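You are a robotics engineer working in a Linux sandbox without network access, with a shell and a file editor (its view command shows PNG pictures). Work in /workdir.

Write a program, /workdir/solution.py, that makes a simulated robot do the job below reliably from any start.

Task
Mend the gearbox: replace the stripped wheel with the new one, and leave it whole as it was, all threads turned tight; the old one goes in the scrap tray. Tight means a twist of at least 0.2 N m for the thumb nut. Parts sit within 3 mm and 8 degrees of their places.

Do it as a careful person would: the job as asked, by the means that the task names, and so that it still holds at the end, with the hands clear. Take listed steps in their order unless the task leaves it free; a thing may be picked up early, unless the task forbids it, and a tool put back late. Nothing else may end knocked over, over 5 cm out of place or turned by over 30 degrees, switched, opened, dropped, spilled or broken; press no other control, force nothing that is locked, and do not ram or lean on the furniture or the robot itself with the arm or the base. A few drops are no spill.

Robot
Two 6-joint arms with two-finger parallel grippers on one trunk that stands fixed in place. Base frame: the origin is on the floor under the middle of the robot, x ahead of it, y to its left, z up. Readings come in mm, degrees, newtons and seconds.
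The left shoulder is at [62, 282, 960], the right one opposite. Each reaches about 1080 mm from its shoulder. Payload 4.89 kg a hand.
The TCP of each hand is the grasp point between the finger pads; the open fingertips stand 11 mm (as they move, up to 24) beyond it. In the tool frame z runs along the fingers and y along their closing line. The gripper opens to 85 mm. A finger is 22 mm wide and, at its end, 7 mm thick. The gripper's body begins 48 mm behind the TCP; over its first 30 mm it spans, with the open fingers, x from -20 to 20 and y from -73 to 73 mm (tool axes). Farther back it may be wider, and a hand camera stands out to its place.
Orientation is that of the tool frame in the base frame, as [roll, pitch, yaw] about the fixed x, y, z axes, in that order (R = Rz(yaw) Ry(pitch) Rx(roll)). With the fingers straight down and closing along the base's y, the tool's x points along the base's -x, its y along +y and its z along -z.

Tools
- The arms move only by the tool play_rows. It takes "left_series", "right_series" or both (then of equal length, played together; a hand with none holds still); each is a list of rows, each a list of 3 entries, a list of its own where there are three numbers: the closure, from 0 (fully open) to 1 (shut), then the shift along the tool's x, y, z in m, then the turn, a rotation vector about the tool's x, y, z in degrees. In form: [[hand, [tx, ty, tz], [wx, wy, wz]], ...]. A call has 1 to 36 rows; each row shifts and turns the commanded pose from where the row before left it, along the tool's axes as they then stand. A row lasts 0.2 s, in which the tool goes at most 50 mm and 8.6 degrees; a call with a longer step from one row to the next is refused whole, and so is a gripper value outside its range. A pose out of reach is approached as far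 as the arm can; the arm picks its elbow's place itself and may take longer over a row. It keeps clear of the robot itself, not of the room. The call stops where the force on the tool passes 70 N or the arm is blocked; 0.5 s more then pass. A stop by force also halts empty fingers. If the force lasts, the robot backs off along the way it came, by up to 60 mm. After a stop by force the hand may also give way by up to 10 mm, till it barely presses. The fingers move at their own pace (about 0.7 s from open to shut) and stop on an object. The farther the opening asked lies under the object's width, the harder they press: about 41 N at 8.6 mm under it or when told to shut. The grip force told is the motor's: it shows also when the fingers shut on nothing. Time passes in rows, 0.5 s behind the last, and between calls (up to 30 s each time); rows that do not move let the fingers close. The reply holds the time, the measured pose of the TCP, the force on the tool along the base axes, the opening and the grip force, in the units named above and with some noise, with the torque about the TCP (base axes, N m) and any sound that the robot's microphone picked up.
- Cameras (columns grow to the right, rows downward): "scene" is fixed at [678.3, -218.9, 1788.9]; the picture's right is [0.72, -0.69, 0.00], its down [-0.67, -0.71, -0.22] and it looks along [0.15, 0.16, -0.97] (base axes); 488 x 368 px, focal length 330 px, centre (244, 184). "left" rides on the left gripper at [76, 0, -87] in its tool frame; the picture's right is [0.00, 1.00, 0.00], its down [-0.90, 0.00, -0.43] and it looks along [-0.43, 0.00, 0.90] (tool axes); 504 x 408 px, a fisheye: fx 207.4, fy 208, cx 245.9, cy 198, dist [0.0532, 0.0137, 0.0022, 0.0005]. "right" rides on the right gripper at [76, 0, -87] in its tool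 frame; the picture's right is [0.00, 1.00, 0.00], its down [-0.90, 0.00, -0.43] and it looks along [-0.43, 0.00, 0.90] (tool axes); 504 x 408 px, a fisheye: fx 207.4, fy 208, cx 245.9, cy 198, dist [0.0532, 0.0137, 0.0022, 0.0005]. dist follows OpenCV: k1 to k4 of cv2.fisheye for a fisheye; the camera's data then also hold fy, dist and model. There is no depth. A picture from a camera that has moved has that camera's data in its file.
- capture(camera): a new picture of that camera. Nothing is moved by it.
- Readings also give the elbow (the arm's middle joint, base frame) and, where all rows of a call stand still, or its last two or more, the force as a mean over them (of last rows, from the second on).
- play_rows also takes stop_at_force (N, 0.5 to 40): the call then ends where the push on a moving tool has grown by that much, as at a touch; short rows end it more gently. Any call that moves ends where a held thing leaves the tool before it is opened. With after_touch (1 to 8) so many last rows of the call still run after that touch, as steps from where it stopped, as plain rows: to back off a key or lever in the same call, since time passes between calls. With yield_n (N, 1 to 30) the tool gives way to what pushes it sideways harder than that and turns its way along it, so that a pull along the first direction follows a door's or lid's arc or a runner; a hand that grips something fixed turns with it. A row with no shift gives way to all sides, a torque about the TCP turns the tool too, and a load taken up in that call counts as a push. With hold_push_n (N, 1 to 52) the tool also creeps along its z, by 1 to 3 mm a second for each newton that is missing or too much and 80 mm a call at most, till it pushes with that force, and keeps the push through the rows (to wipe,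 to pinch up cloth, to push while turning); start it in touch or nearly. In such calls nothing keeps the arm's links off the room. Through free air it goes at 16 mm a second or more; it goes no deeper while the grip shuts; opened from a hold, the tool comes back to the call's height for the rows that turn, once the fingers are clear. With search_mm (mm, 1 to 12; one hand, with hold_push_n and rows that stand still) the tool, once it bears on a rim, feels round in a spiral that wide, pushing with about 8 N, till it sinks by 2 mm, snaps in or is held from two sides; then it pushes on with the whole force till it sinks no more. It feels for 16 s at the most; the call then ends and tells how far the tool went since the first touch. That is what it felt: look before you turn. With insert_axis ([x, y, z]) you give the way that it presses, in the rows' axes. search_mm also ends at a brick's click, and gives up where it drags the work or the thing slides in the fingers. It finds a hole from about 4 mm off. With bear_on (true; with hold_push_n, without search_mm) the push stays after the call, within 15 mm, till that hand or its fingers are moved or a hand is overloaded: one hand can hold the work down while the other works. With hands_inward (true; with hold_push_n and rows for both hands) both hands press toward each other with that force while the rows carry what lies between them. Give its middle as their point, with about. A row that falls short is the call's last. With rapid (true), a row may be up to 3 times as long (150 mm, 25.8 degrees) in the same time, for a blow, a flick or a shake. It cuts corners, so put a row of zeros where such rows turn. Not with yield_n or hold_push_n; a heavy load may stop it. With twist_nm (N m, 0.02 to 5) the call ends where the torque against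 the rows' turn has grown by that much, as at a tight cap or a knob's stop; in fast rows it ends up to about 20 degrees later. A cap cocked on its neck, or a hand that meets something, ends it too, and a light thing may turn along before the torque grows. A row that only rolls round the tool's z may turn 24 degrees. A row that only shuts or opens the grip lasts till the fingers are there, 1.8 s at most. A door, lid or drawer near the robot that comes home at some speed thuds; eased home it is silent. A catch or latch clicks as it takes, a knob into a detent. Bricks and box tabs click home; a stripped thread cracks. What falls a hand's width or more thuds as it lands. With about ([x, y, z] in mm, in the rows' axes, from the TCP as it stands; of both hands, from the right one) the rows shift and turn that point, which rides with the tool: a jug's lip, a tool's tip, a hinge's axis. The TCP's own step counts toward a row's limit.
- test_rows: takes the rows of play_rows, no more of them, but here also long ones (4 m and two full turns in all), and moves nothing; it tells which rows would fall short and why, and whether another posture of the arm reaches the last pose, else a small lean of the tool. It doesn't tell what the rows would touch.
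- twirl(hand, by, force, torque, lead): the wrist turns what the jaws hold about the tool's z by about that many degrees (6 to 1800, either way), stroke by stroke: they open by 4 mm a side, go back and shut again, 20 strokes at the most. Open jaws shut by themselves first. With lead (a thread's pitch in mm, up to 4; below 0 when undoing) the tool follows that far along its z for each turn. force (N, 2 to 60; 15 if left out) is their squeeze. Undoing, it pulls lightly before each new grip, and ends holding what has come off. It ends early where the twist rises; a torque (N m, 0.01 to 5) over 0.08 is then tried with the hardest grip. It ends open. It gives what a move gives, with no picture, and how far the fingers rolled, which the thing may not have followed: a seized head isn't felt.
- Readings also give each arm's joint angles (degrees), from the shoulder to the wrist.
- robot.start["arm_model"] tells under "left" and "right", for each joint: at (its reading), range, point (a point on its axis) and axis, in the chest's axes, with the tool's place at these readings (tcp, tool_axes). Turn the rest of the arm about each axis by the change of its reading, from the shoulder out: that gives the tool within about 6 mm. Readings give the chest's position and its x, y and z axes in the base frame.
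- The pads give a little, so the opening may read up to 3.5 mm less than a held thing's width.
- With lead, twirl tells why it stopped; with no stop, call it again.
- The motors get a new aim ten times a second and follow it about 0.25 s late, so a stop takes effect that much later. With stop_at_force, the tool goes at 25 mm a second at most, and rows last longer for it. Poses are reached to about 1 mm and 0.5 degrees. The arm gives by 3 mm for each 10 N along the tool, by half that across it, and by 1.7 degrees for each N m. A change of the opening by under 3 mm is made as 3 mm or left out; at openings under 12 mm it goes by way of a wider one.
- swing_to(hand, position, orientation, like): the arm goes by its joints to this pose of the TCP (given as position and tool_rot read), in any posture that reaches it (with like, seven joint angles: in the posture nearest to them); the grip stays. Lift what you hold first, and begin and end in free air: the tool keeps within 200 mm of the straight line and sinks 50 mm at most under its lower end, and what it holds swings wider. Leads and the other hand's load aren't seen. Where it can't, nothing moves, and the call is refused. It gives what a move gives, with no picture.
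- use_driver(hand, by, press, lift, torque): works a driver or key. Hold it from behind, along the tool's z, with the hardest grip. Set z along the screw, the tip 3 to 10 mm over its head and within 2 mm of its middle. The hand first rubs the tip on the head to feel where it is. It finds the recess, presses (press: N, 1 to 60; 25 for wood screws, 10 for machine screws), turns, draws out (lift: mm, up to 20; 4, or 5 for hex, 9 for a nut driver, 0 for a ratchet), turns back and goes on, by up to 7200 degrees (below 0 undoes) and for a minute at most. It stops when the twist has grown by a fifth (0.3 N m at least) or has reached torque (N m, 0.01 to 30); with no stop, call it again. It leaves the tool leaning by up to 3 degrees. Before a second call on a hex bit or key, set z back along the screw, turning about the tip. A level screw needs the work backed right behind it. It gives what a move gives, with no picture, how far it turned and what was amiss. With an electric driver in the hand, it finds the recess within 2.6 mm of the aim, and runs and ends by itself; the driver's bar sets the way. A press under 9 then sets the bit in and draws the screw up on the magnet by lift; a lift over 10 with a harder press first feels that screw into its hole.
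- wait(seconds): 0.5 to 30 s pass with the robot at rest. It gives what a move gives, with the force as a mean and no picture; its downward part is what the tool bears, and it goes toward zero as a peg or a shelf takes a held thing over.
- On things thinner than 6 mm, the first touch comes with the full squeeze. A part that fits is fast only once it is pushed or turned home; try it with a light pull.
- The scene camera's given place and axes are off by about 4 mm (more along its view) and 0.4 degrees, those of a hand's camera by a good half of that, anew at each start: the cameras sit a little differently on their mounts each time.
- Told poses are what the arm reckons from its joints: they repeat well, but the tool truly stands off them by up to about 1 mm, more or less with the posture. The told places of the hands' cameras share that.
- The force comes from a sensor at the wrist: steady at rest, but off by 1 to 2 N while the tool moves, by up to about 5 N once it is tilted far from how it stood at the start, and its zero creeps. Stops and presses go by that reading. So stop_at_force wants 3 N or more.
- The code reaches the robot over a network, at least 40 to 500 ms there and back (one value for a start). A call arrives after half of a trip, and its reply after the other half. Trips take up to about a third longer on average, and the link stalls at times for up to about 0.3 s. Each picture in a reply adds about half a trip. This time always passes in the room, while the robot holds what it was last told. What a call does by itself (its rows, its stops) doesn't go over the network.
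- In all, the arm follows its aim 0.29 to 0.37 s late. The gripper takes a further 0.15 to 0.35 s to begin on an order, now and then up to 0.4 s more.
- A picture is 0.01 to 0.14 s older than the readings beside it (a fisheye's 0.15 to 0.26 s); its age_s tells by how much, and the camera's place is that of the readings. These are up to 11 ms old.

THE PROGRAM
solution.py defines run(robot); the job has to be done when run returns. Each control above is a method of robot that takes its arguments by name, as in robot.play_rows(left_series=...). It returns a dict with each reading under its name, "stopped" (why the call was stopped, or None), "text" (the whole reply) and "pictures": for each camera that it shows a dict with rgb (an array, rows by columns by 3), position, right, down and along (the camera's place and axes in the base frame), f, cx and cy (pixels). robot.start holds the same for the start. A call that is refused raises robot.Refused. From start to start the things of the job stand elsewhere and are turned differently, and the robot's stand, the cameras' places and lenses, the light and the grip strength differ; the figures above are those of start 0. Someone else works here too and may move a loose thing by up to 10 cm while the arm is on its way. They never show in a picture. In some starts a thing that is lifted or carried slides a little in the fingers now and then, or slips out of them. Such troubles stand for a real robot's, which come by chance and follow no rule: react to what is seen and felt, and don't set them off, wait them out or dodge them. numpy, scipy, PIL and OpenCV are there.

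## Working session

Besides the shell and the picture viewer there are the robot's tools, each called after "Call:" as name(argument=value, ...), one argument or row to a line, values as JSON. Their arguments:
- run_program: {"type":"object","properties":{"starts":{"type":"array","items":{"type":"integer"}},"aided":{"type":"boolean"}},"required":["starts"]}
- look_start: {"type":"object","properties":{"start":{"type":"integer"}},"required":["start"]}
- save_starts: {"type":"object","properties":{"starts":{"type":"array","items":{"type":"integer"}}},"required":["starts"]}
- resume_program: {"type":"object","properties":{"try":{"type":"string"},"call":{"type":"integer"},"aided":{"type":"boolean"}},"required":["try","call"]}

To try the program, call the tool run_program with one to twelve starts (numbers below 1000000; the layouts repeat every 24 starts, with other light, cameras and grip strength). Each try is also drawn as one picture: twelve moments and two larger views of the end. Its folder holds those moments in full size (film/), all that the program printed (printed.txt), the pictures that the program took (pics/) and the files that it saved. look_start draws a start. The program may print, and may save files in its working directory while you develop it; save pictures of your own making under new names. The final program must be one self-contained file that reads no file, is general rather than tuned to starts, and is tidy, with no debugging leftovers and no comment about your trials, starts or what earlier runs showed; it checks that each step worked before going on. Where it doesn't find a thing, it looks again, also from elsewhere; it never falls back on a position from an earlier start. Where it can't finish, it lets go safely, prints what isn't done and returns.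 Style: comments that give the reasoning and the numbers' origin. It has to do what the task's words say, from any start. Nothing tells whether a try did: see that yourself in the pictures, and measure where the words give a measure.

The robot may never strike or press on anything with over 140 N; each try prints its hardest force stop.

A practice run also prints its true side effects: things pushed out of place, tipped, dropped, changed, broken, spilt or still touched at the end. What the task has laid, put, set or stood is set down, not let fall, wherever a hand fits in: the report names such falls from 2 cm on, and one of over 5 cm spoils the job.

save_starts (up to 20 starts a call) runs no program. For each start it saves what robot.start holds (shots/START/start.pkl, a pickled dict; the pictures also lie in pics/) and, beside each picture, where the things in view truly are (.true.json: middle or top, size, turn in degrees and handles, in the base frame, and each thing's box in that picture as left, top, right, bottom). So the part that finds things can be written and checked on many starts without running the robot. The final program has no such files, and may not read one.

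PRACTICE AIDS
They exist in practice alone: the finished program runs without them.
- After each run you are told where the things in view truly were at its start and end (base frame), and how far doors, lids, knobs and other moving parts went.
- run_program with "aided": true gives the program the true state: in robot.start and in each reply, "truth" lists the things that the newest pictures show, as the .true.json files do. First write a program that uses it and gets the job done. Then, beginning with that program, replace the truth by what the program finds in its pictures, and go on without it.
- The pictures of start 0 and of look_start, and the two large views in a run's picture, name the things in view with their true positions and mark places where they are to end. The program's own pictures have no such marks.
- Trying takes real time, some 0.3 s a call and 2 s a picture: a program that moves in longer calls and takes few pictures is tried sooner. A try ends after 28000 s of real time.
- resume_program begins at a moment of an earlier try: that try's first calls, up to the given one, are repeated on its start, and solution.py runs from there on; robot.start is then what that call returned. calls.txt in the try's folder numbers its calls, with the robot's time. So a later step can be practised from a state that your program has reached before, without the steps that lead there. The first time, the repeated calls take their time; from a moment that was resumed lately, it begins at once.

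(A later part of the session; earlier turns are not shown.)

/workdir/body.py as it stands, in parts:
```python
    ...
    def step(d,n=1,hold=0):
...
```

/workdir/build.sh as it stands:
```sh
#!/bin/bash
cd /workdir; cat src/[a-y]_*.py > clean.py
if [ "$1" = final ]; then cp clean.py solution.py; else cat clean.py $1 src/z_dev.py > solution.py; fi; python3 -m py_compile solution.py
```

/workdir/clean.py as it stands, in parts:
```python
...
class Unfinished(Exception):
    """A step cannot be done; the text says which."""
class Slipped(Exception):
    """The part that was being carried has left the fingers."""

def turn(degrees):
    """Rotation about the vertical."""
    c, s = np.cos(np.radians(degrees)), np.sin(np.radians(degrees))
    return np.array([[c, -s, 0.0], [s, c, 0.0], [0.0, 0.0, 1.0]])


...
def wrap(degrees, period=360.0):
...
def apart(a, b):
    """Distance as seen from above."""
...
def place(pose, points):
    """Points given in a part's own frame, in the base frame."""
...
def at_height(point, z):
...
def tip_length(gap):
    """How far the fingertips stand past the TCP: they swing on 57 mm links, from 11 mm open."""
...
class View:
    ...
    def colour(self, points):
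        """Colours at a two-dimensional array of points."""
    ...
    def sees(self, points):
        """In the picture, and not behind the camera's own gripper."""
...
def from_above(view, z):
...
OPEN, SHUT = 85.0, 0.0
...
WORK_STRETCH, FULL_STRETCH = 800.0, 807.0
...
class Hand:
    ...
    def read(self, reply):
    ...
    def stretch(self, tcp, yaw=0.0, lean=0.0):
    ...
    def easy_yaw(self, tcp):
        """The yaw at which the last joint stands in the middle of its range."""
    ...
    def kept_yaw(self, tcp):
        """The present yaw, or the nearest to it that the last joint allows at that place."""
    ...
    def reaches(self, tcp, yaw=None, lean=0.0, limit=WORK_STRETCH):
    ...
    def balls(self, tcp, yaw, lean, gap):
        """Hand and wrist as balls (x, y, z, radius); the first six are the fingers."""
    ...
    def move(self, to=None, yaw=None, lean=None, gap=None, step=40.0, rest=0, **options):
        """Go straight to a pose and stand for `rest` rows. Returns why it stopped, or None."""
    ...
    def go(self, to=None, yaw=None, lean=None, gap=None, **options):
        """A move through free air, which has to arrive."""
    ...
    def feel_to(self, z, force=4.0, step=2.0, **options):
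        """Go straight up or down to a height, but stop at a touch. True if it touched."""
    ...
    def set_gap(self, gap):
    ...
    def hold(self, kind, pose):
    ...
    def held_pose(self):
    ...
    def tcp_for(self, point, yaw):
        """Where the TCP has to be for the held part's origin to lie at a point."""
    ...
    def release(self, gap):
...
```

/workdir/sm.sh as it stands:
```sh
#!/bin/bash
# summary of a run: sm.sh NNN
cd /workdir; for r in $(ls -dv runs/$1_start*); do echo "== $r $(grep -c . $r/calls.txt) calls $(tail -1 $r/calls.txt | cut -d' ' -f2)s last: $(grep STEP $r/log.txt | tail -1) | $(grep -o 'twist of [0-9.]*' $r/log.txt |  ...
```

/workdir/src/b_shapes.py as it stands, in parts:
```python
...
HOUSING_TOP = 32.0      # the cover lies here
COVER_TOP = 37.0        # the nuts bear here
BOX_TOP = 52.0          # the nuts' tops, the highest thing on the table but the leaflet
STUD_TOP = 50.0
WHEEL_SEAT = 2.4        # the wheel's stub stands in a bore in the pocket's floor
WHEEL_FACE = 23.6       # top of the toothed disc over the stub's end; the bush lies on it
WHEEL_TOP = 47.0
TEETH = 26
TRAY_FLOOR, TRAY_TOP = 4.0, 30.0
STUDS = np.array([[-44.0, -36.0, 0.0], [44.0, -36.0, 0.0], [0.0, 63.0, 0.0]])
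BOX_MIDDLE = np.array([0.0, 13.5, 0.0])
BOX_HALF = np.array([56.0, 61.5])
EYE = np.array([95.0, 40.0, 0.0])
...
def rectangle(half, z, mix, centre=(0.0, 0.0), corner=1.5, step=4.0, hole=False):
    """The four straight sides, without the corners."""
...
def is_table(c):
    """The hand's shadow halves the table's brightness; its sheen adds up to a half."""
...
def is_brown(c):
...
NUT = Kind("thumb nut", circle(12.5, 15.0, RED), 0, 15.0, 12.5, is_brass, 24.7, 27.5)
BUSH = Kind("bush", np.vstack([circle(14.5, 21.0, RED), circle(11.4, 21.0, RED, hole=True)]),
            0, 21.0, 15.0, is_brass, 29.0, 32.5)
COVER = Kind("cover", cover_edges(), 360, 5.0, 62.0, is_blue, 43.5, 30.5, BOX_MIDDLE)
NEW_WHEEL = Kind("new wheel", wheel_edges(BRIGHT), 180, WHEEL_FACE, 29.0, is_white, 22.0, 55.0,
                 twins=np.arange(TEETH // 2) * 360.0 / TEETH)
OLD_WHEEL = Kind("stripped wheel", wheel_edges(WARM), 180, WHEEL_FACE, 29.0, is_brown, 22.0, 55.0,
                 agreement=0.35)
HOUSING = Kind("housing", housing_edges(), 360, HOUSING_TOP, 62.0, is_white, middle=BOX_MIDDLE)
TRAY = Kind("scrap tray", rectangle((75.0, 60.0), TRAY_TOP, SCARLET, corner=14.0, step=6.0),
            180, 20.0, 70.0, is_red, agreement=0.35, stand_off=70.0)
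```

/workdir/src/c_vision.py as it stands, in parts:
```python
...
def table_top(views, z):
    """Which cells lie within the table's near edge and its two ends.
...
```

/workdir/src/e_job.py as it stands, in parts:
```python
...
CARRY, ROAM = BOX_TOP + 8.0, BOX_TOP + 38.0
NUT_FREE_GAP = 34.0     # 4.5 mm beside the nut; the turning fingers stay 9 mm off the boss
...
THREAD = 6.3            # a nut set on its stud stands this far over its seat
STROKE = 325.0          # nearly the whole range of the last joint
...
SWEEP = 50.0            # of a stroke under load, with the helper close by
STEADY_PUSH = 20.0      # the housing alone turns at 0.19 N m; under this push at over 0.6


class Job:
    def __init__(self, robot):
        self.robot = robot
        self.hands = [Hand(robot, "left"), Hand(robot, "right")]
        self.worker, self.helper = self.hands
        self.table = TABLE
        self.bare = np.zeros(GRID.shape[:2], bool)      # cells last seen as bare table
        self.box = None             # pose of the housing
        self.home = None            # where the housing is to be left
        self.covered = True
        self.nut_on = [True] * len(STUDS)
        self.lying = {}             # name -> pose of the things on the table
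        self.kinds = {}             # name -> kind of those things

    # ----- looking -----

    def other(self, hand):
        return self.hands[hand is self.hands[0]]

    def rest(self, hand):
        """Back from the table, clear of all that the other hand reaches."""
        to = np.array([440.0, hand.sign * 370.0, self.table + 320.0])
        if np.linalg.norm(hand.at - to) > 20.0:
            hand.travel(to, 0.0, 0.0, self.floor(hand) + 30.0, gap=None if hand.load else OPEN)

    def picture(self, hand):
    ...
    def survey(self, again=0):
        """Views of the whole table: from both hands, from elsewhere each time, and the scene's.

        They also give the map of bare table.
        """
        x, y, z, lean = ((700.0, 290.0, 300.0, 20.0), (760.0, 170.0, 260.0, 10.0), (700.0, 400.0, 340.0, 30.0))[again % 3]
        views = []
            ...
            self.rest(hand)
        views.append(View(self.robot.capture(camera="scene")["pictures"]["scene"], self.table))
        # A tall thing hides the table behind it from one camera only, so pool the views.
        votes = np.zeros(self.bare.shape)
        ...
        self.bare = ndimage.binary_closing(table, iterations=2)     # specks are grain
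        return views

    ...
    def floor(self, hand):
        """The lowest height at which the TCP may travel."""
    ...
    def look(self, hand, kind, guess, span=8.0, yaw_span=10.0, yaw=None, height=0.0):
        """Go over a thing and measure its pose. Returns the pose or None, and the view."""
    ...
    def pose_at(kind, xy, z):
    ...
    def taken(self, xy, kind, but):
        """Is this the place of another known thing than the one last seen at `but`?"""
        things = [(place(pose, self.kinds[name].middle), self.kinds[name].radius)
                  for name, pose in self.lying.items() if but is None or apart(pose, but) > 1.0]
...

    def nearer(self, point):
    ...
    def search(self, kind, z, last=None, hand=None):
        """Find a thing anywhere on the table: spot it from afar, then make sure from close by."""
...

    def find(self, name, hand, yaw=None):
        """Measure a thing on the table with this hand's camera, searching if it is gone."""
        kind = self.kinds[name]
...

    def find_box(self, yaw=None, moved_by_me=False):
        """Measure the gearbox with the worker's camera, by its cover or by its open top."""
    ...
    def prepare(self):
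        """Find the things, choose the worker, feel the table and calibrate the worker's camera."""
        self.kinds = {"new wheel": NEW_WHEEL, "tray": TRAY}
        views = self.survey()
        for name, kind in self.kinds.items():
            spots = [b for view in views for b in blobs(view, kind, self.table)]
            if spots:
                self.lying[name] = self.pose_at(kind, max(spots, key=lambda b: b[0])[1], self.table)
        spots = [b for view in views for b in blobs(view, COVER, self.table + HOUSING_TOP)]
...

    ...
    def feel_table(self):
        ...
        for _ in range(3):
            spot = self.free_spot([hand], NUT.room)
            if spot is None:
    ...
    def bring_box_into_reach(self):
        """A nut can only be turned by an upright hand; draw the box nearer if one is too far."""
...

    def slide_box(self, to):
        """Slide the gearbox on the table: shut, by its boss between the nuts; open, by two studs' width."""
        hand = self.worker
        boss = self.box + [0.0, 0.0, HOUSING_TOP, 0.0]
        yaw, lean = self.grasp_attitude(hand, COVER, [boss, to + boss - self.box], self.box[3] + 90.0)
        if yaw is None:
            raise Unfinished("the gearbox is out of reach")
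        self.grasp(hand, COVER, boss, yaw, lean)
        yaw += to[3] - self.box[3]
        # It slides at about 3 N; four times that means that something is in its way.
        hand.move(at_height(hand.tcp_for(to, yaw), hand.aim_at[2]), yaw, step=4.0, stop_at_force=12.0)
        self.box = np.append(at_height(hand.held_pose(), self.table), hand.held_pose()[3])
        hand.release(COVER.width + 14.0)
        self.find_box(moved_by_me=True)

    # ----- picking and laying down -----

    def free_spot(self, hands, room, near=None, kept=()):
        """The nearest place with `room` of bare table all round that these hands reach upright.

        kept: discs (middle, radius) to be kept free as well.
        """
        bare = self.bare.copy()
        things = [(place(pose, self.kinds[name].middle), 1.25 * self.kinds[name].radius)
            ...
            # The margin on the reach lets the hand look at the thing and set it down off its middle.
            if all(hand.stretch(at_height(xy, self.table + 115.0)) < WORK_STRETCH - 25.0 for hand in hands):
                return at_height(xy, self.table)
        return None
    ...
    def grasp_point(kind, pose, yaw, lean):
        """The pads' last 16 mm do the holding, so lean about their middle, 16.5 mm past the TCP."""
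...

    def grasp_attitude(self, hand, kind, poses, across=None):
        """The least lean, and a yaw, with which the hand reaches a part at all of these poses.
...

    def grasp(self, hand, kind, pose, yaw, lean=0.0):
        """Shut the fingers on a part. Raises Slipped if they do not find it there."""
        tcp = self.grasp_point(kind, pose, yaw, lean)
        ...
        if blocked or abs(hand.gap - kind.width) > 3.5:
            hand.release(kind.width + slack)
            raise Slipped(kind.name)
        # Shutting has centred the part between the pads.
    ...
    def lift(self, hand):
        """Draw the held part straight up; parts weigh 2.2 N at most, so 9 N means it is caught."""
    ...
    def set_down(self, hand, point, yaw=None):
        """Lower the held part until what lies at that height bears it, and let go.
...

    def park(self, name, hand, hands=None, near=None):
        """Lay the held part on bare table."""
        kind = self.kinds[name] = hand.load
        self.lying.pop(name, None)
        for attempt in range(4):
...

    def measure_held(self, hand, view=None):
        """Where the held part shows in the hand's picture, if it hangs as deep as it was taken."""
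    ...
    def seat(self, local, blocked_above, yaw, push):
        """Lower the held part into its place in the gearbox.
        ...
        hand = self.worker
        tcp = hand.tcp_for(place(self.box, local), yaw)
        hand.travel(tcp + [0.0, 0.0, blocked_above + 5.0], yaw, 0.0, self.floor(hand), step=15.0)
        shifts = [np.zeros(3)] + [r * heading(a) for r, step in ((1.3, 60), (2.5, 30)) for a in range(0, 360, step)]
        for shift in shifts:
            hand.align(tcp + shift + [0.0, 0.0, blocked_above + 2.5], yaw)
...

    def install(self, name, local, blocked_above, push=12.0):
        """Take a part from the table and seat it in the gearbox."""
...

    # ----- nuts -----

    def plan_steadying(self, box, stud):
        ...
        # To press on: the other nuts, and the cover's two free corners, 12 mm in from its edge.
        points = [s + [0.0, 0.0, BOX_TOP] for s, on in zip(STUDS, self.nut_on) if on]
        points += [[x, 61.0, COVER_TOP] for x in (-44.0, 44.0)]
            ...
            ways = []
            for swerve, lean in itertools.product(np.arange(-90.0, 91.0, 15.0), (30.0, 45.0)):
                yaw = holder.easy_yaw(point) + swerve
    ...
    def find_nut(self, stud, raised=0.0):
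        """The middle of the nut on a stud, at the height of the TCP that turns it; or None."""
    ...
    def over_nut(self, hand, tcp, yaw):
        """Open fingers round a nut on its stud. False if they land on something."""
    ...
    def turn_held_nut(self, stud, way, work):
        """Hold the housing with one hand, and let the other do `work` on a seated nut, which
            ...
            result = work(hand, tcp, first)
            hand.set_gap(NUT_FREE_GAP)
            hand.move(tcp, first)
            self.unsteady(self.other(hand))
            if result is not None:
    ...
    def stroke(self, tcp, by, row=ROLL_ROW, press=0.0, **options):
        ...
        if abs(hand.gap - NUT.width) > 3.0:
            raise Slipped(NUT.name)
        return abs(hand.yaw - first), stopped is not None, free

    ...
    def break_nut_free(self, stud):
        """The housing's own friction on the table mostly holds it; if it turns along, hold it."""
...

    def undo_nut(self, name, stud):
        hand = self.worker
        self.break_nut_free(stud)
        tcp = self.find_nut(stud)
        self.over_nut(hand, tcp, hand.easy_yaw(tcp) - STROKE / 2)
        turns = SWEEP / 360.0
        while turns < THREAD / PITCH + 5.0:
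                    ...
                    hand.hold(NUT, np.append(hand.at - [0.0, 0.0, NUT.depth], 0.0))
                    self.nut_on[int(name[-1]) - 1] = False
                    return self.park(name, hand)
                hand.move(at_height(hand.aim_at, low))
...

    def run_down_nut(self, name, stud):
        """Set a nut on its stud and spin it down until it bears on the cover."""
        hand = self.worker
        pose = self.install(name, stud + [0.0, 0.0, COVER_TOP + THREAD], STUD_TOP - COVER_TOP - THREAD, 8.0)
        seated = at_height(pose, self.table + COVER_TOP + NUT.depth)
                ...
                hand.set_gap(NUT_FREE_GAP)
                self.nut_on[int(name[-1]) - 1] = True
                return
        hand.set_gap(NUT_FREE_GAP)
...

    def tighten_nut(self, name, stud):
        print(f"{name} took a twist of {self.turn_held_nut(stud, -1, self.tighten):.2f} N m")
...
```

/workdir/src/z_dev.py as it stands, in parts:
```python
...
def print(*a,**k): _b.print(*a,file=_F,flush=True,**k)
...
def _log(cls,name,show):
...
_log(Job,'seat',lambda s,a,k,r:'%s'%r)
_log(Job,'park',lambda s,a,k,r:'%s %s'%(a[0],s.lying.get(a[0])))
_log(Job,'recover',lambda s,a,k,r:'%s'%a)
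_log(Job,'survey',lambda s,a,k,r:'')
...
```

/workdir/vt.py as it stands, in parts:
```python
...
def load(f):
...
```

View /workdir/v.png

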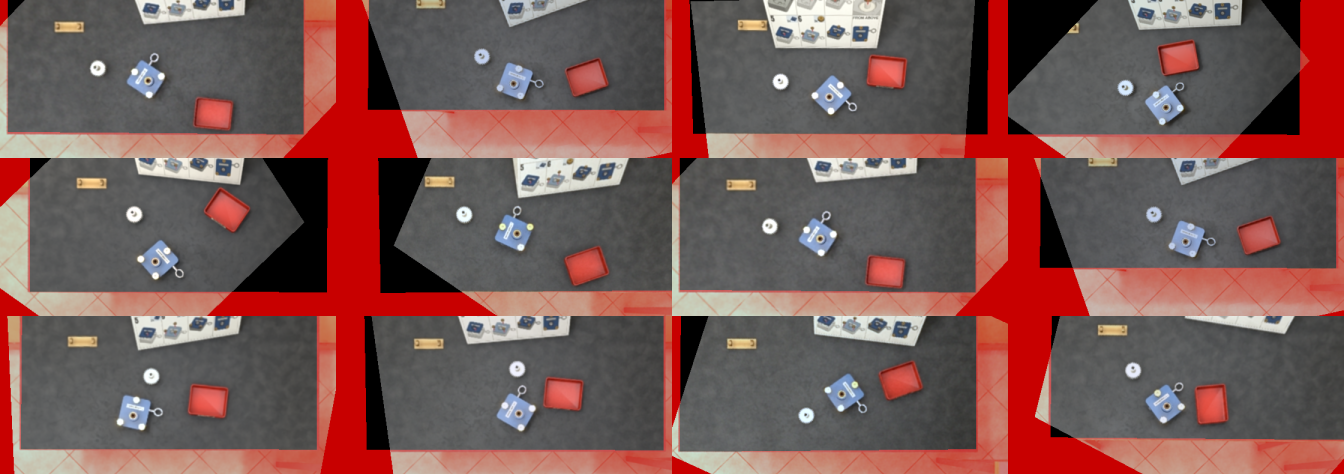

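```bash
cd /workdir && cp -r src src_v18 && python3 - <<'E'
def sub(f,a,b,n=1):
    s=open(f).read(); assert s.count(a)>=1,(f,a); open(f,'w').write(s.replace(a,b) if n==0 else s.replace(a,b,n))
def between(f,a,b,new):
    s=open(f).read(); i=s.index(a); j=s.index(b,i) if b else len(s); open(f,'w').write(s[:i]+new+s[j:])
f='src/a_head.py'
sub(f,'''def turn(degrees):''','''class Missed(Exception):
    """The fingers did not find a part where it was seen."""


def turn(degrees):''')
f='src/e_job.py'
sub(f,'''STEADY_PUSH = 20.0      # the housing alone turns at 0.19 N m; under this push at over 0.6
''','''STEADY_PUSH = 20.0      # the housing alone turns at 0.19 N m; under this push at over 0.6

NUTS = {f"thumb nut {number}": stud for number, stud in enumerate(STUDS, 1)}
KINDS = {kind.name: kind for kind in (OLD_WHEEL, NEW_WHEEL, BUSH, COVER, TRAY)} | dict.fromkeys(NUTS, NUT)
# Where each part's underside belongs, in the gearbox's frame.
PLACES = {name: np.array([0.0, 0.0, z]) for name, z in (
    (OLD_WHEEL.name, WHEEL_SEAT), (NEW_WHEEL.name, WHEEL_SEAT), (BUSH.name, WHEEL_SEAT + WHEEL_FACE),
    (COVER.name, HOUSING_TOP))} | {name: stud + [0.0, 0.0, COVER_TOP] for name, stud in NUTS.items()}
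''')
between(f,'        self.bare = np.zeros','    # ----- looking','''        self.top = None             # cells within the table's edges
        self.bare = None            # those of them last seen as bare table
        self.box = None             # pose of the housing
        self.home = None            # where the housing is to be left
        self.fitted = {OLD_WHEEL.name, BUSH.name, COVER.name, *NUTS}    # parts in the gearbox
        self.lying = {}             # name -> pose of the things on the table
        self.carried = None         # name of the part that was gripped last

    @property
    def covered(self):
        return COVER.name in self.fitted

''')
between(f,'        # A tall thing hides the table behind','        return views','''        if self.top is None:
            self.top = table_top(views, self.table)
        # A tall thing hides the table behind it from one camera only, so pool the views.
        votes = np.zeros(self.top.shape)
        for view in views:
            colours, seen = from_above(view, self.table)
            votes += seen * np.where(is_table(colours), 1.0, -0.9)
        self.bare = ndimage.binary_closing(votes > 0, iterations=2) & self.top     # specks are grain
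''')
sub(f,'self.kinds[name] = hand.load\n        self.lying.pop(name, None)','hand.load')
sub(f,'''        self.kinds = {"new wheel": NEW_WHEEL, "tray": TRAY}
        views = self.survey()
        for name, kind in self.kinds.items():
''','''        views = self.survey()
        for kind in (NEW_WHEEL, TRAY):
''')
sub(f,'self.lying[name] = self.pose_at(kind, max','self.lying[kind.name] = self.pose_at(kind, max')
sub(f,'self.kinds[','KINDS[',0)
sub(f,'spot = self.free_spot([hand], NUT.room)','spot = self.free_spot([(hand, 0.0)], NUT.room)')
between(f,'    def slide_box','    # ----- picking','''    def slide_box(self, to):
        """Slide the shut gearbox over the table by its boss, which is gripped between the nuts."""
        hand = self.worker
        if len(self.fitted & set(NUTS)) == 0:
            raise Unfinished("the open gearbox is out of reach")
        boss = self.box + [0.0, 0.0, HOUSING_TOP, 0.0]
        yaw, lean = self.grasp_attitude(hand, COVER, [boss, to + boss - self.box], self.box[3] + 90.0)
        if yaw is None:
            raise Unfinished("the gearbox is out of reach")
        self.grasp(hand, COVER, boss, yaw, lean)
        yaw += to[3] - self.box[3]
        try:
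            # It slides at about 3 N; four times that means that something is in its way.
            hand.move(at_height(hand.tcp_for(to, yaw), hand.aim_at[2]), yaw, step=4.0, stop_at_force=12.0)
        except Slipped:
            pass        # it stays on the table, and the look below tells where
        self.box = np.append(at_height(hand.held_pose(), self.table), hand.held_pose()[3])
        hand.release(COVER.width + 14.0)
        self.find_box(moved_by_me=True)

''')
between(f,'    def free_spot','        bare = self.bare.copy()','''    def free_spot(self, reach, room, near=None, kept=()):
        """The nearest place with `room` of bare table all round, or None.

        reach: the hands that have to get there, each with its lean; kept: discs (middle, radius)
        to keep clear of as well.
        """
''')
between(f,'            if all(hand.stretch(at_height(xy','                return at_height(xy, self.table)','''            tcp = at_height(xy, self.table + 115.0)
            if all(hand.reaches(tcp, None, lean, WORK_STRETCH - 25.0) for hand, lean in reach):
''')
sub(f,'''            hand.release(kind.width + slack)
            raise Slipped(kind.name)''','''            hand.release(kind.width + slack)
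            raise Missed(kind.name)''')
sub(f,'Raises Slipped if they do not','Raises Missed if they do not')
between(f,'    def park(self','    def measure_held','''    def parking_spot(self, hand, near):
        """Best is a place where the worker can take the held part again without leaning."""
        room, own = hand.load.room, (hand, hand.level_lean)
        # The cover needs most room, so the nuts leave its place alone if they can.
        for_cover = self.free_spot([own], COVER.room) if hand.load is NUT and self.covered else None
        wishes = [] if for_cover is None else [(0.0, [(for_cover, 80.0)])]
        for lean, kept in wishes + [(0.0, []), (20.0, [])]:
            spot = self.free_spot([own, (self.worker, lean)], room, near, kept)
            if spot is not None:
                return spot
        return None

    def park(self, hand, near=None):
        """Lay the held part on bare table."""
        kind = hand.load
        for attempt in range(4):
            spot = self.parking_spot(hand, near)
            if spot is not None:
                yaw = hand.easy_yaw(spot) if hand.level_lean else hand.kept_yaw(spot)
                pose = self.set_down(hand, spot - turn(yaw + hand.grip[1]) @ kind.middle, yaw)
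                if pose is not None:
                    self.lying[self.carried] = pose
                    return
            self.survey(attempt)
        raise Unfinished(f"there is no free place for the {kind.name}")

    def pick_up(self, name, hand, pose, yaw, lean=0.0):
        self.grasp(hand, KINDS[name], pose, yaw, lean)
        self.carried = name
        self.lying.pop(name, None)
        self.fitted.discard(name)
        taken = self.measure_held(hand) if hand is self.worker else None
        if taken is not None:
            hand.hold(hand.load, taken)
        self.lift(hand)

    def fetch(self, name, yaw):
        """Take a part from the table with the worker upright. A part that lies too far for that
        is first laid nearer, by the worker leaning or else by the helper.

        `yaw` gives the best yaw for the hand from the part's pose.
        """
        kind, hand = KINDS[name], self.worker
        for _ in range(5):
            pose = self.find(name, hand)
            best, lean = self.grasp_attitude(hand, kind, [pose], yaw(pose), name)
            if best is None or lean > 20.0:
                hand = self.nearer(pose)
                best, lean = self.grasp_attitude(hand, kind, [pose], None, name)
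            if best is None:
                break
            self.pick_up(name, hand, pose, best, lean)
            if hand is self.worker and lean == 0.0:
                return
            self.park(hand, pose)
            hand = self.worker
        raise Unfinished(f"the {kind.name} does not come within reach")

''')
between(f,'    def grasp_attitude','    def grasp(self','''    def posts(self, but):
        """The things on the table, but one, as upright posts (x, y, top, radius)."""
        def block(pose, middle, half, top):
            x, y = np.meshgrid(*(np.linspace(8.0 - h, h - 8.0, int(h / 5.0)) for h in half))
            tops = np.column_stack([x.ravel(), y.ravel(), np.full(x.size, top)]) + middle
            return [(*point, 8.0) for point in place(pose, tops)]

        def post(pose, at, top, radius):
            return [(*place(pose, at + np.array([0.0, 0.0, top])), radius)]

        posts = block(self.box, BOX_MIDDLE, BOX_HALF, COVER_TOP if self.covered else HOUSING_TOP)
        posts += post(self.box, EYE, 24.0, 20.0) + post(self.box, 0.0, BOX_TOP, 22.0 if self.covered else 15.0)
        for name, stud in NUTS.items():
            posts += post(self.box, stud, BOX_TOP, NUT.radius if name in self.fitted else 3.0)
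        for name, pose in self.lying.items():
            kind = KINDS[name]
            if kind is TRAY:
                posts += block(pose, 0.0, TRAY_HALF, TRAY_TOP)
            elif name != but:
                posts += post(pose, kind.middle, kind.face, 1.2 * kind.radius)
                posts += post(pose, 0.0, kind.depth - 8.0, kind.width / 2)
        return np.array(posts)

    def grasp_attitude(self, hand, kind, poses, best=None, loose=None):
        """The least lean, and a yaw, with which the hand reaches a part at all of these poses.

        best: the yaw to be preferred, or its opposite; loose: the part's name if it lies loose at
        the first pose, where the hand has to keep clear of what happens to be round it.
        """
        easy = hand.easy_yaw(max(poses, key=lambda pose: apart(pose, hand.base))[:3])
        best = easy if best is None else easy + wrap(best - easy, 180.0)
        posts = self.posts(loose) if loose else None
        ways = []
        for lean, swerve in itertools.product((0.0, 10.0, 20.0, 30.0, 40.0), SWERVES if loose else [0.0]):
            yaw = (easy if lean else best) + swerve
            points = [self.grasp_point(kind, pose, yaw, lean) for pose in poses]
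            if all(hand.reaches(at_height(p, self.table + CARRY + kind.depth), yaw, lean, WORK_STRETCH + 4.0)
                   for p in points):
                room = headroom(hand.balls(points[0], yaw, lean, kind.width + 14.0), posts) if loose else 0.0
                # The balls are some 4 mm larger than the fingers; a lean is worth 1 mm of room.
                ways.append((min(room, 0.0) - lean / 10.0, yaw, lean))
        return max(ways, key=lambda way: way[0])[1:] if ways else (None, None)

''')
between(f,'    def install(self','    # ----- nuts','''    def install(self, name, blocked_above, push=12.0, raised=0.0):
        """Take a part from the table and seat it in the gearbox, or `raised` over its seat."""
        kind, hand = KINDS[name], self.worker

        def pick_yaw(pose):
            """The cover is gripped along its length, where its weight cannot tip it; the wheel
            so that the turn to its place is shared between the two ends of the way."""
            if kind is COVER:
                return pose[3]
            return hand.easy_yaw(pose[:3]) - (wrap(self.box[3] - pose[3], 180.0) / 2 if kind.symmetry else 0.0)

        def place_yaw():
            easy = hand.easy_yaw(self.box[:3])
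            if not kind.symmetry:
                return hand.kept_yaw(self.box[:3])
            return easy + wrap(self.box[3] - hand.grip[1] - easy, kind.symmetry)

        for attempt in range(6):
            self.bring_box_into_reach()
            self.fetch(name, pick_yaw)
            now = self.measure_held(hand, self.find_box(place_yaw()))
            # Two pictures of a part that sits fast in the fingers agree within 1 mm.
            if now is not None and (apart(now, hand.held_pose()) < 1.3 or attempt > 2):
                hand.grip = hand.grip[0], now[3] - hand.yaw
                if self.seat(PLACES[name] + [0.0, 0.0, raised], blocked_above, place_yaw(), push):
                    pose = hand.held_pose()
                    hand.release(NUT_FREE_GAP if kind is NUT else kind.width + 14.0)
                    self.fitted.add(name)
                    return pose
            self.park(hand)         # it has slid in the fingers or does not go in: take it afresh
        raise Unfinished(f"the {kind.name} does not go into its place")

    def take_off(self, name):
        """Lift the cover or the bush off and lay it on the table."""
        kind, hand = KINDS[name], self.worker
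        if name in self.fitted:
            self.find_box()
            self.bring_box_into_reach()
            pose = self.box + np.append(PLACES[name], 0.0)
            self.pick_up(name, hand, pose, *self.grasp_attitude(hand, kind, [pose], pose[3] if kind is COVER else None))
            self.park(hand)

    def retrieve(self, hand):
        name = self.carried
        self.lying[name] = np.append(at_height(hand.held_pose(), self.table), hand.held_pose()[3])
        hand.load = None
        hand.go(at_height(hand.at, max(hand.at[2], self.table + ROAM)))
        self.find(name, hand)

''')
sub(f,'''        tcp = hand.tcp_for(place(self.box, local), yaw)
''','''        tcp = hand.tcp_for(place(self.box, local), yaw)
        if not hand.reaches(at_height(tcp, self.floor(hand)), yaw, 0.0, FULL_STRETCH):
            return False
''')
sub(f,'for s, on in zip(STUDS, self.nut_on) if on]','for name, s in NUTS.items() if name in self.fitted]')
sub(f,'''            raise Slipped(NUT.name)
        return abs''','''            hand.set_gap(NUT_FREE_GAP)
            raise Missed(NUT.name)
        return abs''')
sub(f,'''    def undo_nut(self, name, stud):
        hand = self.worker
        self.break_nut_free(stud)
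        tcp = self.find_nut(stud)
        self.over_nut(hand, tcp, hand.easy_yaw(tcp) - STROKE / 2)
''','''    def undo_nut(self, name):
        hand, stud = self.worker, NUTS[name]
        if name not in self.fitted:
            return
        self.break_nut_free(stud)
        tcp = self.find_nut(stud)
        if tcp is None or not self.over_nut(hand, tcp, hand.easy_yaw(tcp) - STROKE / 2):
            raise Missed(name)
''')
sub(f,'''                    self.nut_on[int(name[-1]) - 1] = False
                    return self.park(name, hand)''','''                    self.carried = name
                    self.fitted.discard(name)
                    return self.park(hand)''')
sub(f,'def run_down_nut(self, name, stud):','def run_down_nut(self, name):')
sub(f,'self.install(name, stud + [0.0, 0.0, COVER_TOP + THREAD], STUD_TOP - COVER_TOP - THREAD, 8.0)','self.install(name, STUD_TOP - COVER_TOP - THREAD, 8.0, THREAD)')
sub(f,'''                self.nut_on[int(name[-1]) - 1] = True
''','')
between(f,'    def tighten_nut',None,'''    def tighten_nut(self, name):
        print(f"The {name} took a twist of {self.turn_held_nut(NUTS[name], -1, self.tighten):.2f} N m.")

    # ----- the steps -----

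    def wheel_in_tray(self, hand):
        """Is most of a wheel's brown face to be seen between the tray's walls?"""
        tray = self.find(TRAY.name, hand)
        view = self.look(hand, TRAY, tray, height=TRAY.stand_off)[1] or self.picture(hand)
        x, y = np.meshgrid(*(np.arange(4.0 - h, h - 4.0, 2.0) for h in TRAY_HALF))
        points = place(tray, np.dstack([x, y, np.full_like(x, TRAY_FLOOR + WHEEL_FACE)]))
        return 4.0 * (is_brown(view.colour(points)) & view.sees(points)).sum() > 0.4 * np.pi * OLD_WHEEL.radius ** 2

    def scrap_old_wheel(self):
        """With the hand that has to lean least to reach both the wheel and the tray; if neither
        does, the worker lays it down between them first."""
        name = OLD_WHEEL.name
        for _ in range(5):
            if TRAY.name not in self.lying:
                self.find(TRAY.name, self.worker)
            if name in self.fitted:
                self.find_box()
                pose, loose = self.box + np.append(PLACES[name], 0.0), None
            elif name in self.lying:
                pose, loose = self.find(name, self.nearer(self.lying[name])), name
            else:
                return
            tray = self.lying[TRAY.name]
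            ways = [(*self.grasp_attitude(hand, OLD_WHEEL, poses, None, loose), hand)
                    for poses in ([pose, tray], [pose]) for hand in (self.worker, self.helper)]
            ways = [way for way in ways[:2] if way[0] is not None] or [way for way in ways if way[0] is not None]
            if not ways:
                break
            yaw, lean, hand = min(ways, key=lambda way: way[1])
            self.pick_up(name, hand, pose, yaw, lean)
            if self.grasp_attitude(hand, OLD_WHEEL, [tray])[0] is not None:
                tray = self.find(TRAY.name, hand)
            point, yaw = tray[:3] + [0.0, 0.0, TRAY_FLOOR], hand.easy_yaw(tray[:3])
            reached = hand.reaches(hand.tcp_for(at_height(point, self.table + CARRY), yaw), yaw, lean, FULL_STRETCH)
            pose = self.set_down(hand, point, yaw) if reached else None
            if pose is None:
                self.park(hand, tray)
            elif self.wheel_in_tray(hand):
                return
            else:       # the tray was moved while the hand was on its way
                self.lying[name] = np.append(at_height(pose, self.table), pose[3])
        raise Unfinished("the stripped wheel does not get into the tray")

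    def put_box_back(self):
        self.find_box()
        for _ in range(3):
            if apart(self.box, self.home) > 12.0 or abs(self.box[3] - self.home[3]) > 10.0:
                self.slide_box(self.home)

    def steps(self):
        """(What it does, the method, its arguments). The heights are how far over its seat a part
        stands when it has missed: the wheel on the housing, the bush on the hub, the cover on
        the studs."""
        return [("find the gearbox", self.prepare, ()),
                *((f"undo {name}", self.undo_nut, (name,)) for name in NUTS),
                ("take off the cover", self.take_off, (COVER.name,)),
                ("take off the bush", self.take_off, (BUSH.name,)),
                ("put the stripped wheel in the tray", self.scrap_old_wheel, ()),
                ("put in the new wheel", self.install, (NEW_WHEEL.name, 24.0, 15.0)),
                ("put on the bush", self.install, (BUSH.name, WHEEL_TOP - WHEEL_FACE)),
                ("put on the cover", self.install, (COVER.name, STUD_TOP - HOUSING_TOP)),
                *((f"run down {name}", self.run_down_nut, (name,)) for name in NUTS),
                *((f"tighten {name}", self.tighten_nut, (name,)) for name in NUTS),
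                ("leave the gearbox where it stood", self.put_box_back, ())]

    def persist(self, step, arguments):
        """Do a step; begin it again after a grasp that missed, or once a fallen part is back."""
        fallen_from = None
        for _ in range(8):
            try:
                if fallen_from:
                    self.retrieve(fallen_from)
                    fallen_from = None
                return step(*arguments)
            except Slipped:
                fallen_from = next(hand for hand in self.hands if hand.load)
                print(f"The {self.carried} slipped out of the fingers.")
            except Missed:
                continue
        raise Unfinished("the part cannot be kept in the fingers")

    def leave(self):
        """Lay down what is still held, open the fingers and draw both hands back."""
        for hand in sorted(self.hands, key=lambda hand: hand.load is None):
            try:
                if hand.load:
                    self.park(hand)
            except (Unfinished, Slipped, self.robot.Refused):
                pass
            try:
                if hand.load and hand.gap > hand.load.width - 5.0:
                    hand.feel_to(self.table + tip_length(hand.gap) + 1.0)
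                hand.release(min(max(hand.gap, hand.asked_gap) + 12.0, OPEN))
                self.rest(hand)
            except (Unfinished, Slipped, self.robot.Refused) as trouble:
                print(f"The {hand.side} hand did not get back to rest: {trouble}")


def clearance(balls, others):
    distances = np.linalg.norm(balls[:, None, :3] - others[:, :3], axis=-1)
    return (distances - balls[:, 3:] - others[:, 3]).min()


def headroom(balls, posts):
    """The least distance between balls and upright posts."""
    beside = np.linalg.norm(balls[:, None, :2] - posts[:, :2], axis=-1) - posts[:, 3]
    above = balls[:, 2:3] - posts[:, 2]
    return (np.hypot(np.maximum(beside, 0.0), np.maximum(above, 0.0)) - balls[:, 3:]).min()


def run(robot):
    job = Job(robot)
    steps = job.steps()
    try:
        while steps:
            job.persist(*steps[0][1:])
            steps.pop(0)
        print("The gearbox is mended.")
    except (Unfinished, robot.Refused) as trouble:
        print(f"Stopped, as {trouble}. Not done: {'; '.join(step[0] for step in steps)}.")
    job.leave()
''')
sub(f,'NUTS = {f"thumb','SWERVES = sorted(np.arange(-90.0, 91.0, 15.0), key=abs)     # yaws to try, from the wanted one\n\nNUTS = {f"thumb')
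sub(f,'''in itertools.product(np.arange(-90.0, 91.0, 15.0), (30.0, 45.0))''','''in itertools.product(SWERVES, (30.0, 45.0))''')
f='src/b_shapes.py'
sub(f,'TRAY_FLOOR, TRAY_TOP = 4.0, 30.0','TRAY_FLOOR, TRAY_TOP, TRAY_HALF = 4.0, 30.0, (75.0, 60.0)')
sub(f,'rectangle((75.0, 60.0), TRAY_TOP','rectangle(TRAY_HALF, TRAY_TOP')
f='src/z_dev.py'
sub(f,"_log(Job,'park',lambda s,a,k,r:'%s %s'%(a[0],s.lying.get(a[0])))","_log(Job,'park',lambda s,a,k,r:'%s %s'%(s.carried,s.lying.get(s.carried)))")
sub(f,"_log(Job,'recover',lambda s,a,k,r:'%s'%a)","""_log(Job,'retrieve',lambda s,a,k,r:'%s %s'%(s.carried,s.lying.get(s.carried)))
_log(Job,'wheel_in_tray',lambda s,a,k,r:'%s'%r)
_log(Job,'measure_held',lambda s,a,k,r:'HELD %s'%(None if r is None else r-a[0].held_pose()))
_pers=Job.persist
def _pe(s,step,a): print('STEP',step.__name__,a); return _pers(s,step,a)
Job.persist=_pe""")
E
sed -i "s/grep -o 'twist of/grep -o 'twist of/; s/recover/retrieve/; s/Not done/Not done/" sm.sh; grep -n "kinds\|nut_on\|hand.load$" src/e_job.py; ./build.sh; python3 -m pyflakes clean.py 2>&1 | head
```

```text
438:        kind = hand.load
python3.13: No module named pyflakes
```

```bash
cd /workdir && python3 - <<'E'
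def sub(f,a,b,n=1):
    s=open(f).read(); assert s.count(a)>=1,(f,a); open(f,'w').write(s.replace(a,b) if n==0 else s.replace(a,b,n))
f='src/e_job.py'
sub(f,'''        if name in self.lying:
            pose = self.look(hand, kind, self.lying[name], 10.0, 180.0, yaw, kind.stand_off)[0]
        if pose is None:
            pose = self.search(kind, self.table, self.lying.get(name), hand)
''','''        for looker in (hand, self.other(hand)) if name in self.lying else ():
            pose, view = self.look(looker, kind, self.lying[name], 10.0, 180.0, height=kind.stand_off)
            if view is not None:
                break
        if pose is None:
            pose = self.search(kind, self.table, self.lying.get(name), hand)
''')
sub(f,'''    def find(self, name, hand, yaw=None):
        """Measure a thing on the table with this hand's camera, searching if it is gone."""''','''    def find(self, name, hand):
        """Measure a thing on the table, with this hand if it gets there; search if it is gone."""''')
E
cat > lint.py <<'E'
import ast,builtins,sys,symtable
src=open('clean.py').read(); t=ast.parse(src)
g={n.id for n in ast.walk(t) if isinstance(n,ast.Name) and isinstance(n.ctx,ast.Store)}|{n.name for n in ast.walk(t) if isinstance(n,(ast.FunctionDef,ast.ClassDef))}|{a.arg for n in ast.walk(t) if isinstance(n,ast.arguments) for a in n.args+n.kwonlyargs+[x for x in(n.vararg,n.kwarg) if x]}
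top=symtable.symtable(src,'x','exec'); G={s.get_name() for s in top.get_symbols() if s.is_assigned() or s.is_imported()}
def walk(tb):
    for s in tb.get_symbols():
        if s.is_global() and s.get_name() not in G and not hasattr(builtins,s.get_name()): print('undefined',s.get_name(),'in',tb.get_name())
        if tb.get_type()=='function' and s.is_local() and not s.is_referenced() and not s.get_name().startswith(('_','.')) and not any(s.get_name() in [x.get_name() for x in c.get_symbols()] for c in tb.get_children()) and s.get_name()!='self': print('unused',s.get_name(),'in',tb.get_name())
    for c in tb.get_children(): walk(c)
walk(top)
stored={n.attr for n in ast.walk(t) if isinstance(n,ast.Attribute) and isinstance(n.ctx,ast.Store)}|{n.name for n in ast.walk(t) if isinstance(n,ast.FunctionDef)}
used={n.attr for n in ast.walk(t) if isinstance(n,ast.Attribute) and isinstance(n.ctx,ast.Load)}|{n.id for n in ast.walk(t) if isinstance(n,ast.Name) and isinstance(n.ctx,ast.Load)}
print('no attr',{n.attr for n in ast.walk(t) if isinstance(n,ast.Attribute) and isinstance(n.value,ast.Name) and n.value.id in('self','hand','kind','view','job') and n.attr not in stored})
print('never used',(stored|G)-used-{'__init__','run'})
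print('long',[i+1 for i,l in enumerate(src.split('\n')) if len(l)>120])
E
./build.sh; python3 lint.py
```

```text
unused tooth in wheel_edges
unused kind in fit_mount
unused reach in fit_mount
unused but in taken
unused middle in plan_steadying
unused tcp in loosen
unused first in loosen
unused loose in scrap_old_wheel
no attr set()
never used set()
long [802]
```

Call:
run_program(
  starts=[9,1],
  aided=true,
)

```text
start 9: the program ran to its end; ended at 1193 s after 610 calls; force stops 0; side effects: none; picture: runs/019_start9/film.png
truly, at the start (base frame, mm): gear housing middle [800.0, 43.0, 765.0], turned -53.0 degrees; worm shaft middle [839.0, 35.0, 758.0], turned -53.0 degrees; new wheel middle [941.0, 171.0, 763.0], turned -23.0 degrees; bronze bush middle [789.0, 35.0, 777.0], turned -53.0 degrees; gear cover middle [800.0, 43.0, 781.0], turned -53.0 degrees; thumb nut middle [734.0, 48.0, 784.0], turned -53.0 degrees; thumb nut middle [787.0, -22.0, 784.0], turned -53.0 degrees; thumb nut middle [840.0, 72.0, 784.0], turned -53.0 degrees; stripped wheel middle [789.0, 35.0, 766.0], turned -53.0 degrees; scrap tray top [806.0, -149.0, 744.0], turned 6.0 degrees; scrap tray middle [806.0, -149.0, 755.0], turned 6.0 degrees
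truly, at the end (base frame, mm): gear housing middle [800.0, 43.0, 765.0], turned -54.0 degrees; worm shaft middle [839.0, 35.0, 758.0], turned -54.0 degrees; new wheel middle [789.0, 35.0, 766.0], turned -54.0 degrees; bronze bush middle [789.0, 35.0, 777.0], turned -53.0 degrees; gear cover middle [799.0, 43.0, 781.0], turned -54.0 degrees; thumb nut middle [734.0, 50.0, 784.0], turned 89.0 degrees; thumb nut middle [785.0, -22.0, 784.0], turned 89.0 degrees; thumb nut middle [840.0, 72.0, 784.0], turned 85.0 degrees; stripped wheel middle [805.0, -152.0, 767.0], turned -66.0 degrees; scrap tray top [806.0, -149.0, 744.0], turned 6.0 degrees

start 1: the program ran to its end; ended at 1177 s after 604 calls; force stops 0; side effects: none; picture: runs/019_start1/film.png
truly, at the start (base frame, mm): gear housing middle [832.0, -48.0, 765.0], turned -111.0 degrees; worm shaft middle [846.0, -85.0, 758.0], turned -111.0 degrees; new wheel middle [936.0, 90.0, 763.0], turned -53.0 degrees; bronze bush middle [819.0, -43.0, 777.0], turned -111.0 degrees; gear cover middle [832.0, -48.0, 781.0], turned -111.0 degrees; thumb nut middle [801.0, 11.0, 784.0], turned -111.0 degrees; thumb nut middle [770.0, -72.0, 784.0], turned -111.0 degrees; thumb nut middle [878.0, -65.0, 784.0], turned -111.0 degrees; stripped wheel middle [819.0, -43.0, 766.0], turned -111.0 degrees; scrap tray top [849.0, -339.0, 744.0], turned -72.0 degrees; scrap tray middle [849.0, -339.0, 755.0], turned -72.0 degrees
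truly, at the end (base frame, mm): gear housing middle [832.0, -48.0, 765.0], turned -110.0 degrees; worm shaft middle [847.0, -85.0, 758.0], turned -110.0 degrees; new wheel middle [819.0, -44.0, 766.0], turned -110.0 degrees; bronze bush middle [819.0, -44.0, 777.0], turned -123.0 degrees; gear cover middle [832.0, -48.0, 781.0], turned -109.0 degrees; thumb nut middle [800.0, 10.0, 784.0], turned -15.0 degrees; thumb nut middle [770.0, -73.0, 784.0], turned -24.0 degrees; thumb nut middle [878.0, -65.0, 784.0], turned -12.0 degrees; stripped wheel middle [849.0, -339.0, 767.0], turned -131.0 degrees; scrap tray top [849.0, -339.0, 744.0], turned -72.0 degrees
```

```bash
cd /workdir && ./sm.sh 019; grep -B3 -A8 'SLIP' runs/019_start9/log.txt | cut -c1-200; grep -h 'STEP\| park\|tray' runs/019_start1/log.txt | cut -c1-140;  cat runs/019_start9/printed.txt | tail -5
```

```text
== runs/019_start1 604 calls 1176.7s last: STEP put_box_back () | 0.29 0.33 0.38 
== runs/019_start9 610 calls 1192.6s last: STEP put_box_back () | 0.33 0.34 0.34 
  SLIP 587 #297 bush l [813.5 335.1 831.9] y3.7 l-0.1 F[-0.4  0.5  0.1] T-0.02 gap0.0
     [([814.0, 335.0, 750.0], 0), ([814.0, 335.0, 750.0], 0)]
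   !587 #297 play_rows stopped in row 2 (left hand): the held thing left the tool; the commanded pose is now the measured one
  retrieve 590 #302 bush [813.51 334.84 739.39 -53.16]
  measure_held 582 #295 HELD [-0.17  0.11  0.    0.  ]
  feel_to 586 #296 to 802.0 {'force': 9.0, 'step': 3.0} False l [813.4 335.  801.6] y3.7 l-0.2 F[ 0.4  0.5 -0.1] T-0.01 gap28.9
   !587 #297 play_rows stopped in row 2 (left hand): the held thing left the tool; the commanded pose is now the measured one
  SLIP 587 #297 bush l [813.5 335.1 831.9] y3.7 l-0.1 F[-0.4  0.5  0.1] T-0.02 gap0.0
     [([814.0, 335.0, 750.0], 0), ([814.0, 335.0, 750.0], 0)]
The bush slipped out of the fingers.
   fit590 #302 bush [813.51 334.84 739.39 -53.16] q1.00 err [-0.49 -0.16] dz -0.6 yaw 0.0 tilt 0
  retrieve 590 #302 bush [813.51 334.84 739.39 -53.16]
   fit591 #304 bush [813.67 335.01 739.39 -53.16] q1.00 err [-0.33  0.01] dz -0.6 yaw 0.0 tilt 0
  feel_to 596 #307 to 775.9 {'step': 5.0} False l [813.5 334.8 775.4] y3.8 l-0.0 F[0.  0.8 1.1] T0.00 gap42.9
  align 597 #308 l err [-0.27 -0.41 -0.39] 0.1
  feel_to 598 #309 to 771.9  False l [813.4 334.8 771.3] y3.8 l-0.0 F[0.  0.4 1.4] T0.01 gap42.9
STEP prepare ()
  prepare 44 #29 worker right table 739.1 {'new wheel': array([935.  ,  85.  , 739.08,   0.  ]), 'scrap tray': array([ 830.  , -297.5 ,  739
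STEP undo_nut ('thumb nut 1',)
  park 158 #79 thumb nut 1 [775.    65.55 739.08  -8.4 ]
STEP undo_nut ('thumb nut 2',)
  park 273 #132 thumb nut 2 [ 890.35 -165.09  739.08  -20.8 ]
STEP undo_nut ('thumb nut 3',)
  park 384 #182 thumb nut 3 [ 769.37 -439.47  739.08  -39.9 ]
STEP take_off ('cover',)
  park 413 #198 cover [ 907.57 -505.2   739.08 -110.32]
STEP take_off ('bush',)
  park 444 #215 bush [ 796.77 -495.24  739.08 -110.13]
STEP scrap_old_wheel ()
   fit463 #228 scrap tray [ 896.03 -484.45  739.08  -71.88] q0.00 err [  47.03 -145.45] dz -0.9 yaw 0.1 tilt 0
   fit463 #228 scrap tray [ 848.18 -338.01  739.08  -71.81] q0.99 err [-0.82  0.99] dz -0.9 yaw 0.2 tilt 0
   fit465 #230 scrap tray [ 848.2  -338.67  739.08  -71.81] q1.00 err [-0.8   0.33] dz -0.9 yaw 0.2 tilt 0
   fit476 #237 scrap tray [ 847.96 -338.82  739.08  -71.8 ] q1.00 err [-1.04  0.18] dz -0.9 yaw 0.2 tilt 0
   fit478 #239 scrap tray [ 847.84 -338.79  739.08  -71.77] q1.00 err [-1.16  0.21] dz -0.9 yaw 0.2 tilt 0
  wheel_in_tray 478 #239 True
STEP install ('new wheel', 24.0, 15.0)
  park 515 #256 new wheel [874.5   80.03 739.08  97.99]
  park 549 #274 new wheel [ 770.37 -199.9   739.08  109.11]
STEP install ('bush', 23.4)
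STEP install ('cover', 18.0)
STEP run_down_nut ('thumb nut 1',)
STEP run_down_nut ('thumb nut 2',)
STEP run_down_nut ('thumb nut 3',)
STEP tighten_nut ('thumb nut 1',)
STEP tighten_nut ('thumb nut 2',)
STEP tighten_nut ('thumb nut 3',)
STEP put_box_back ()
```

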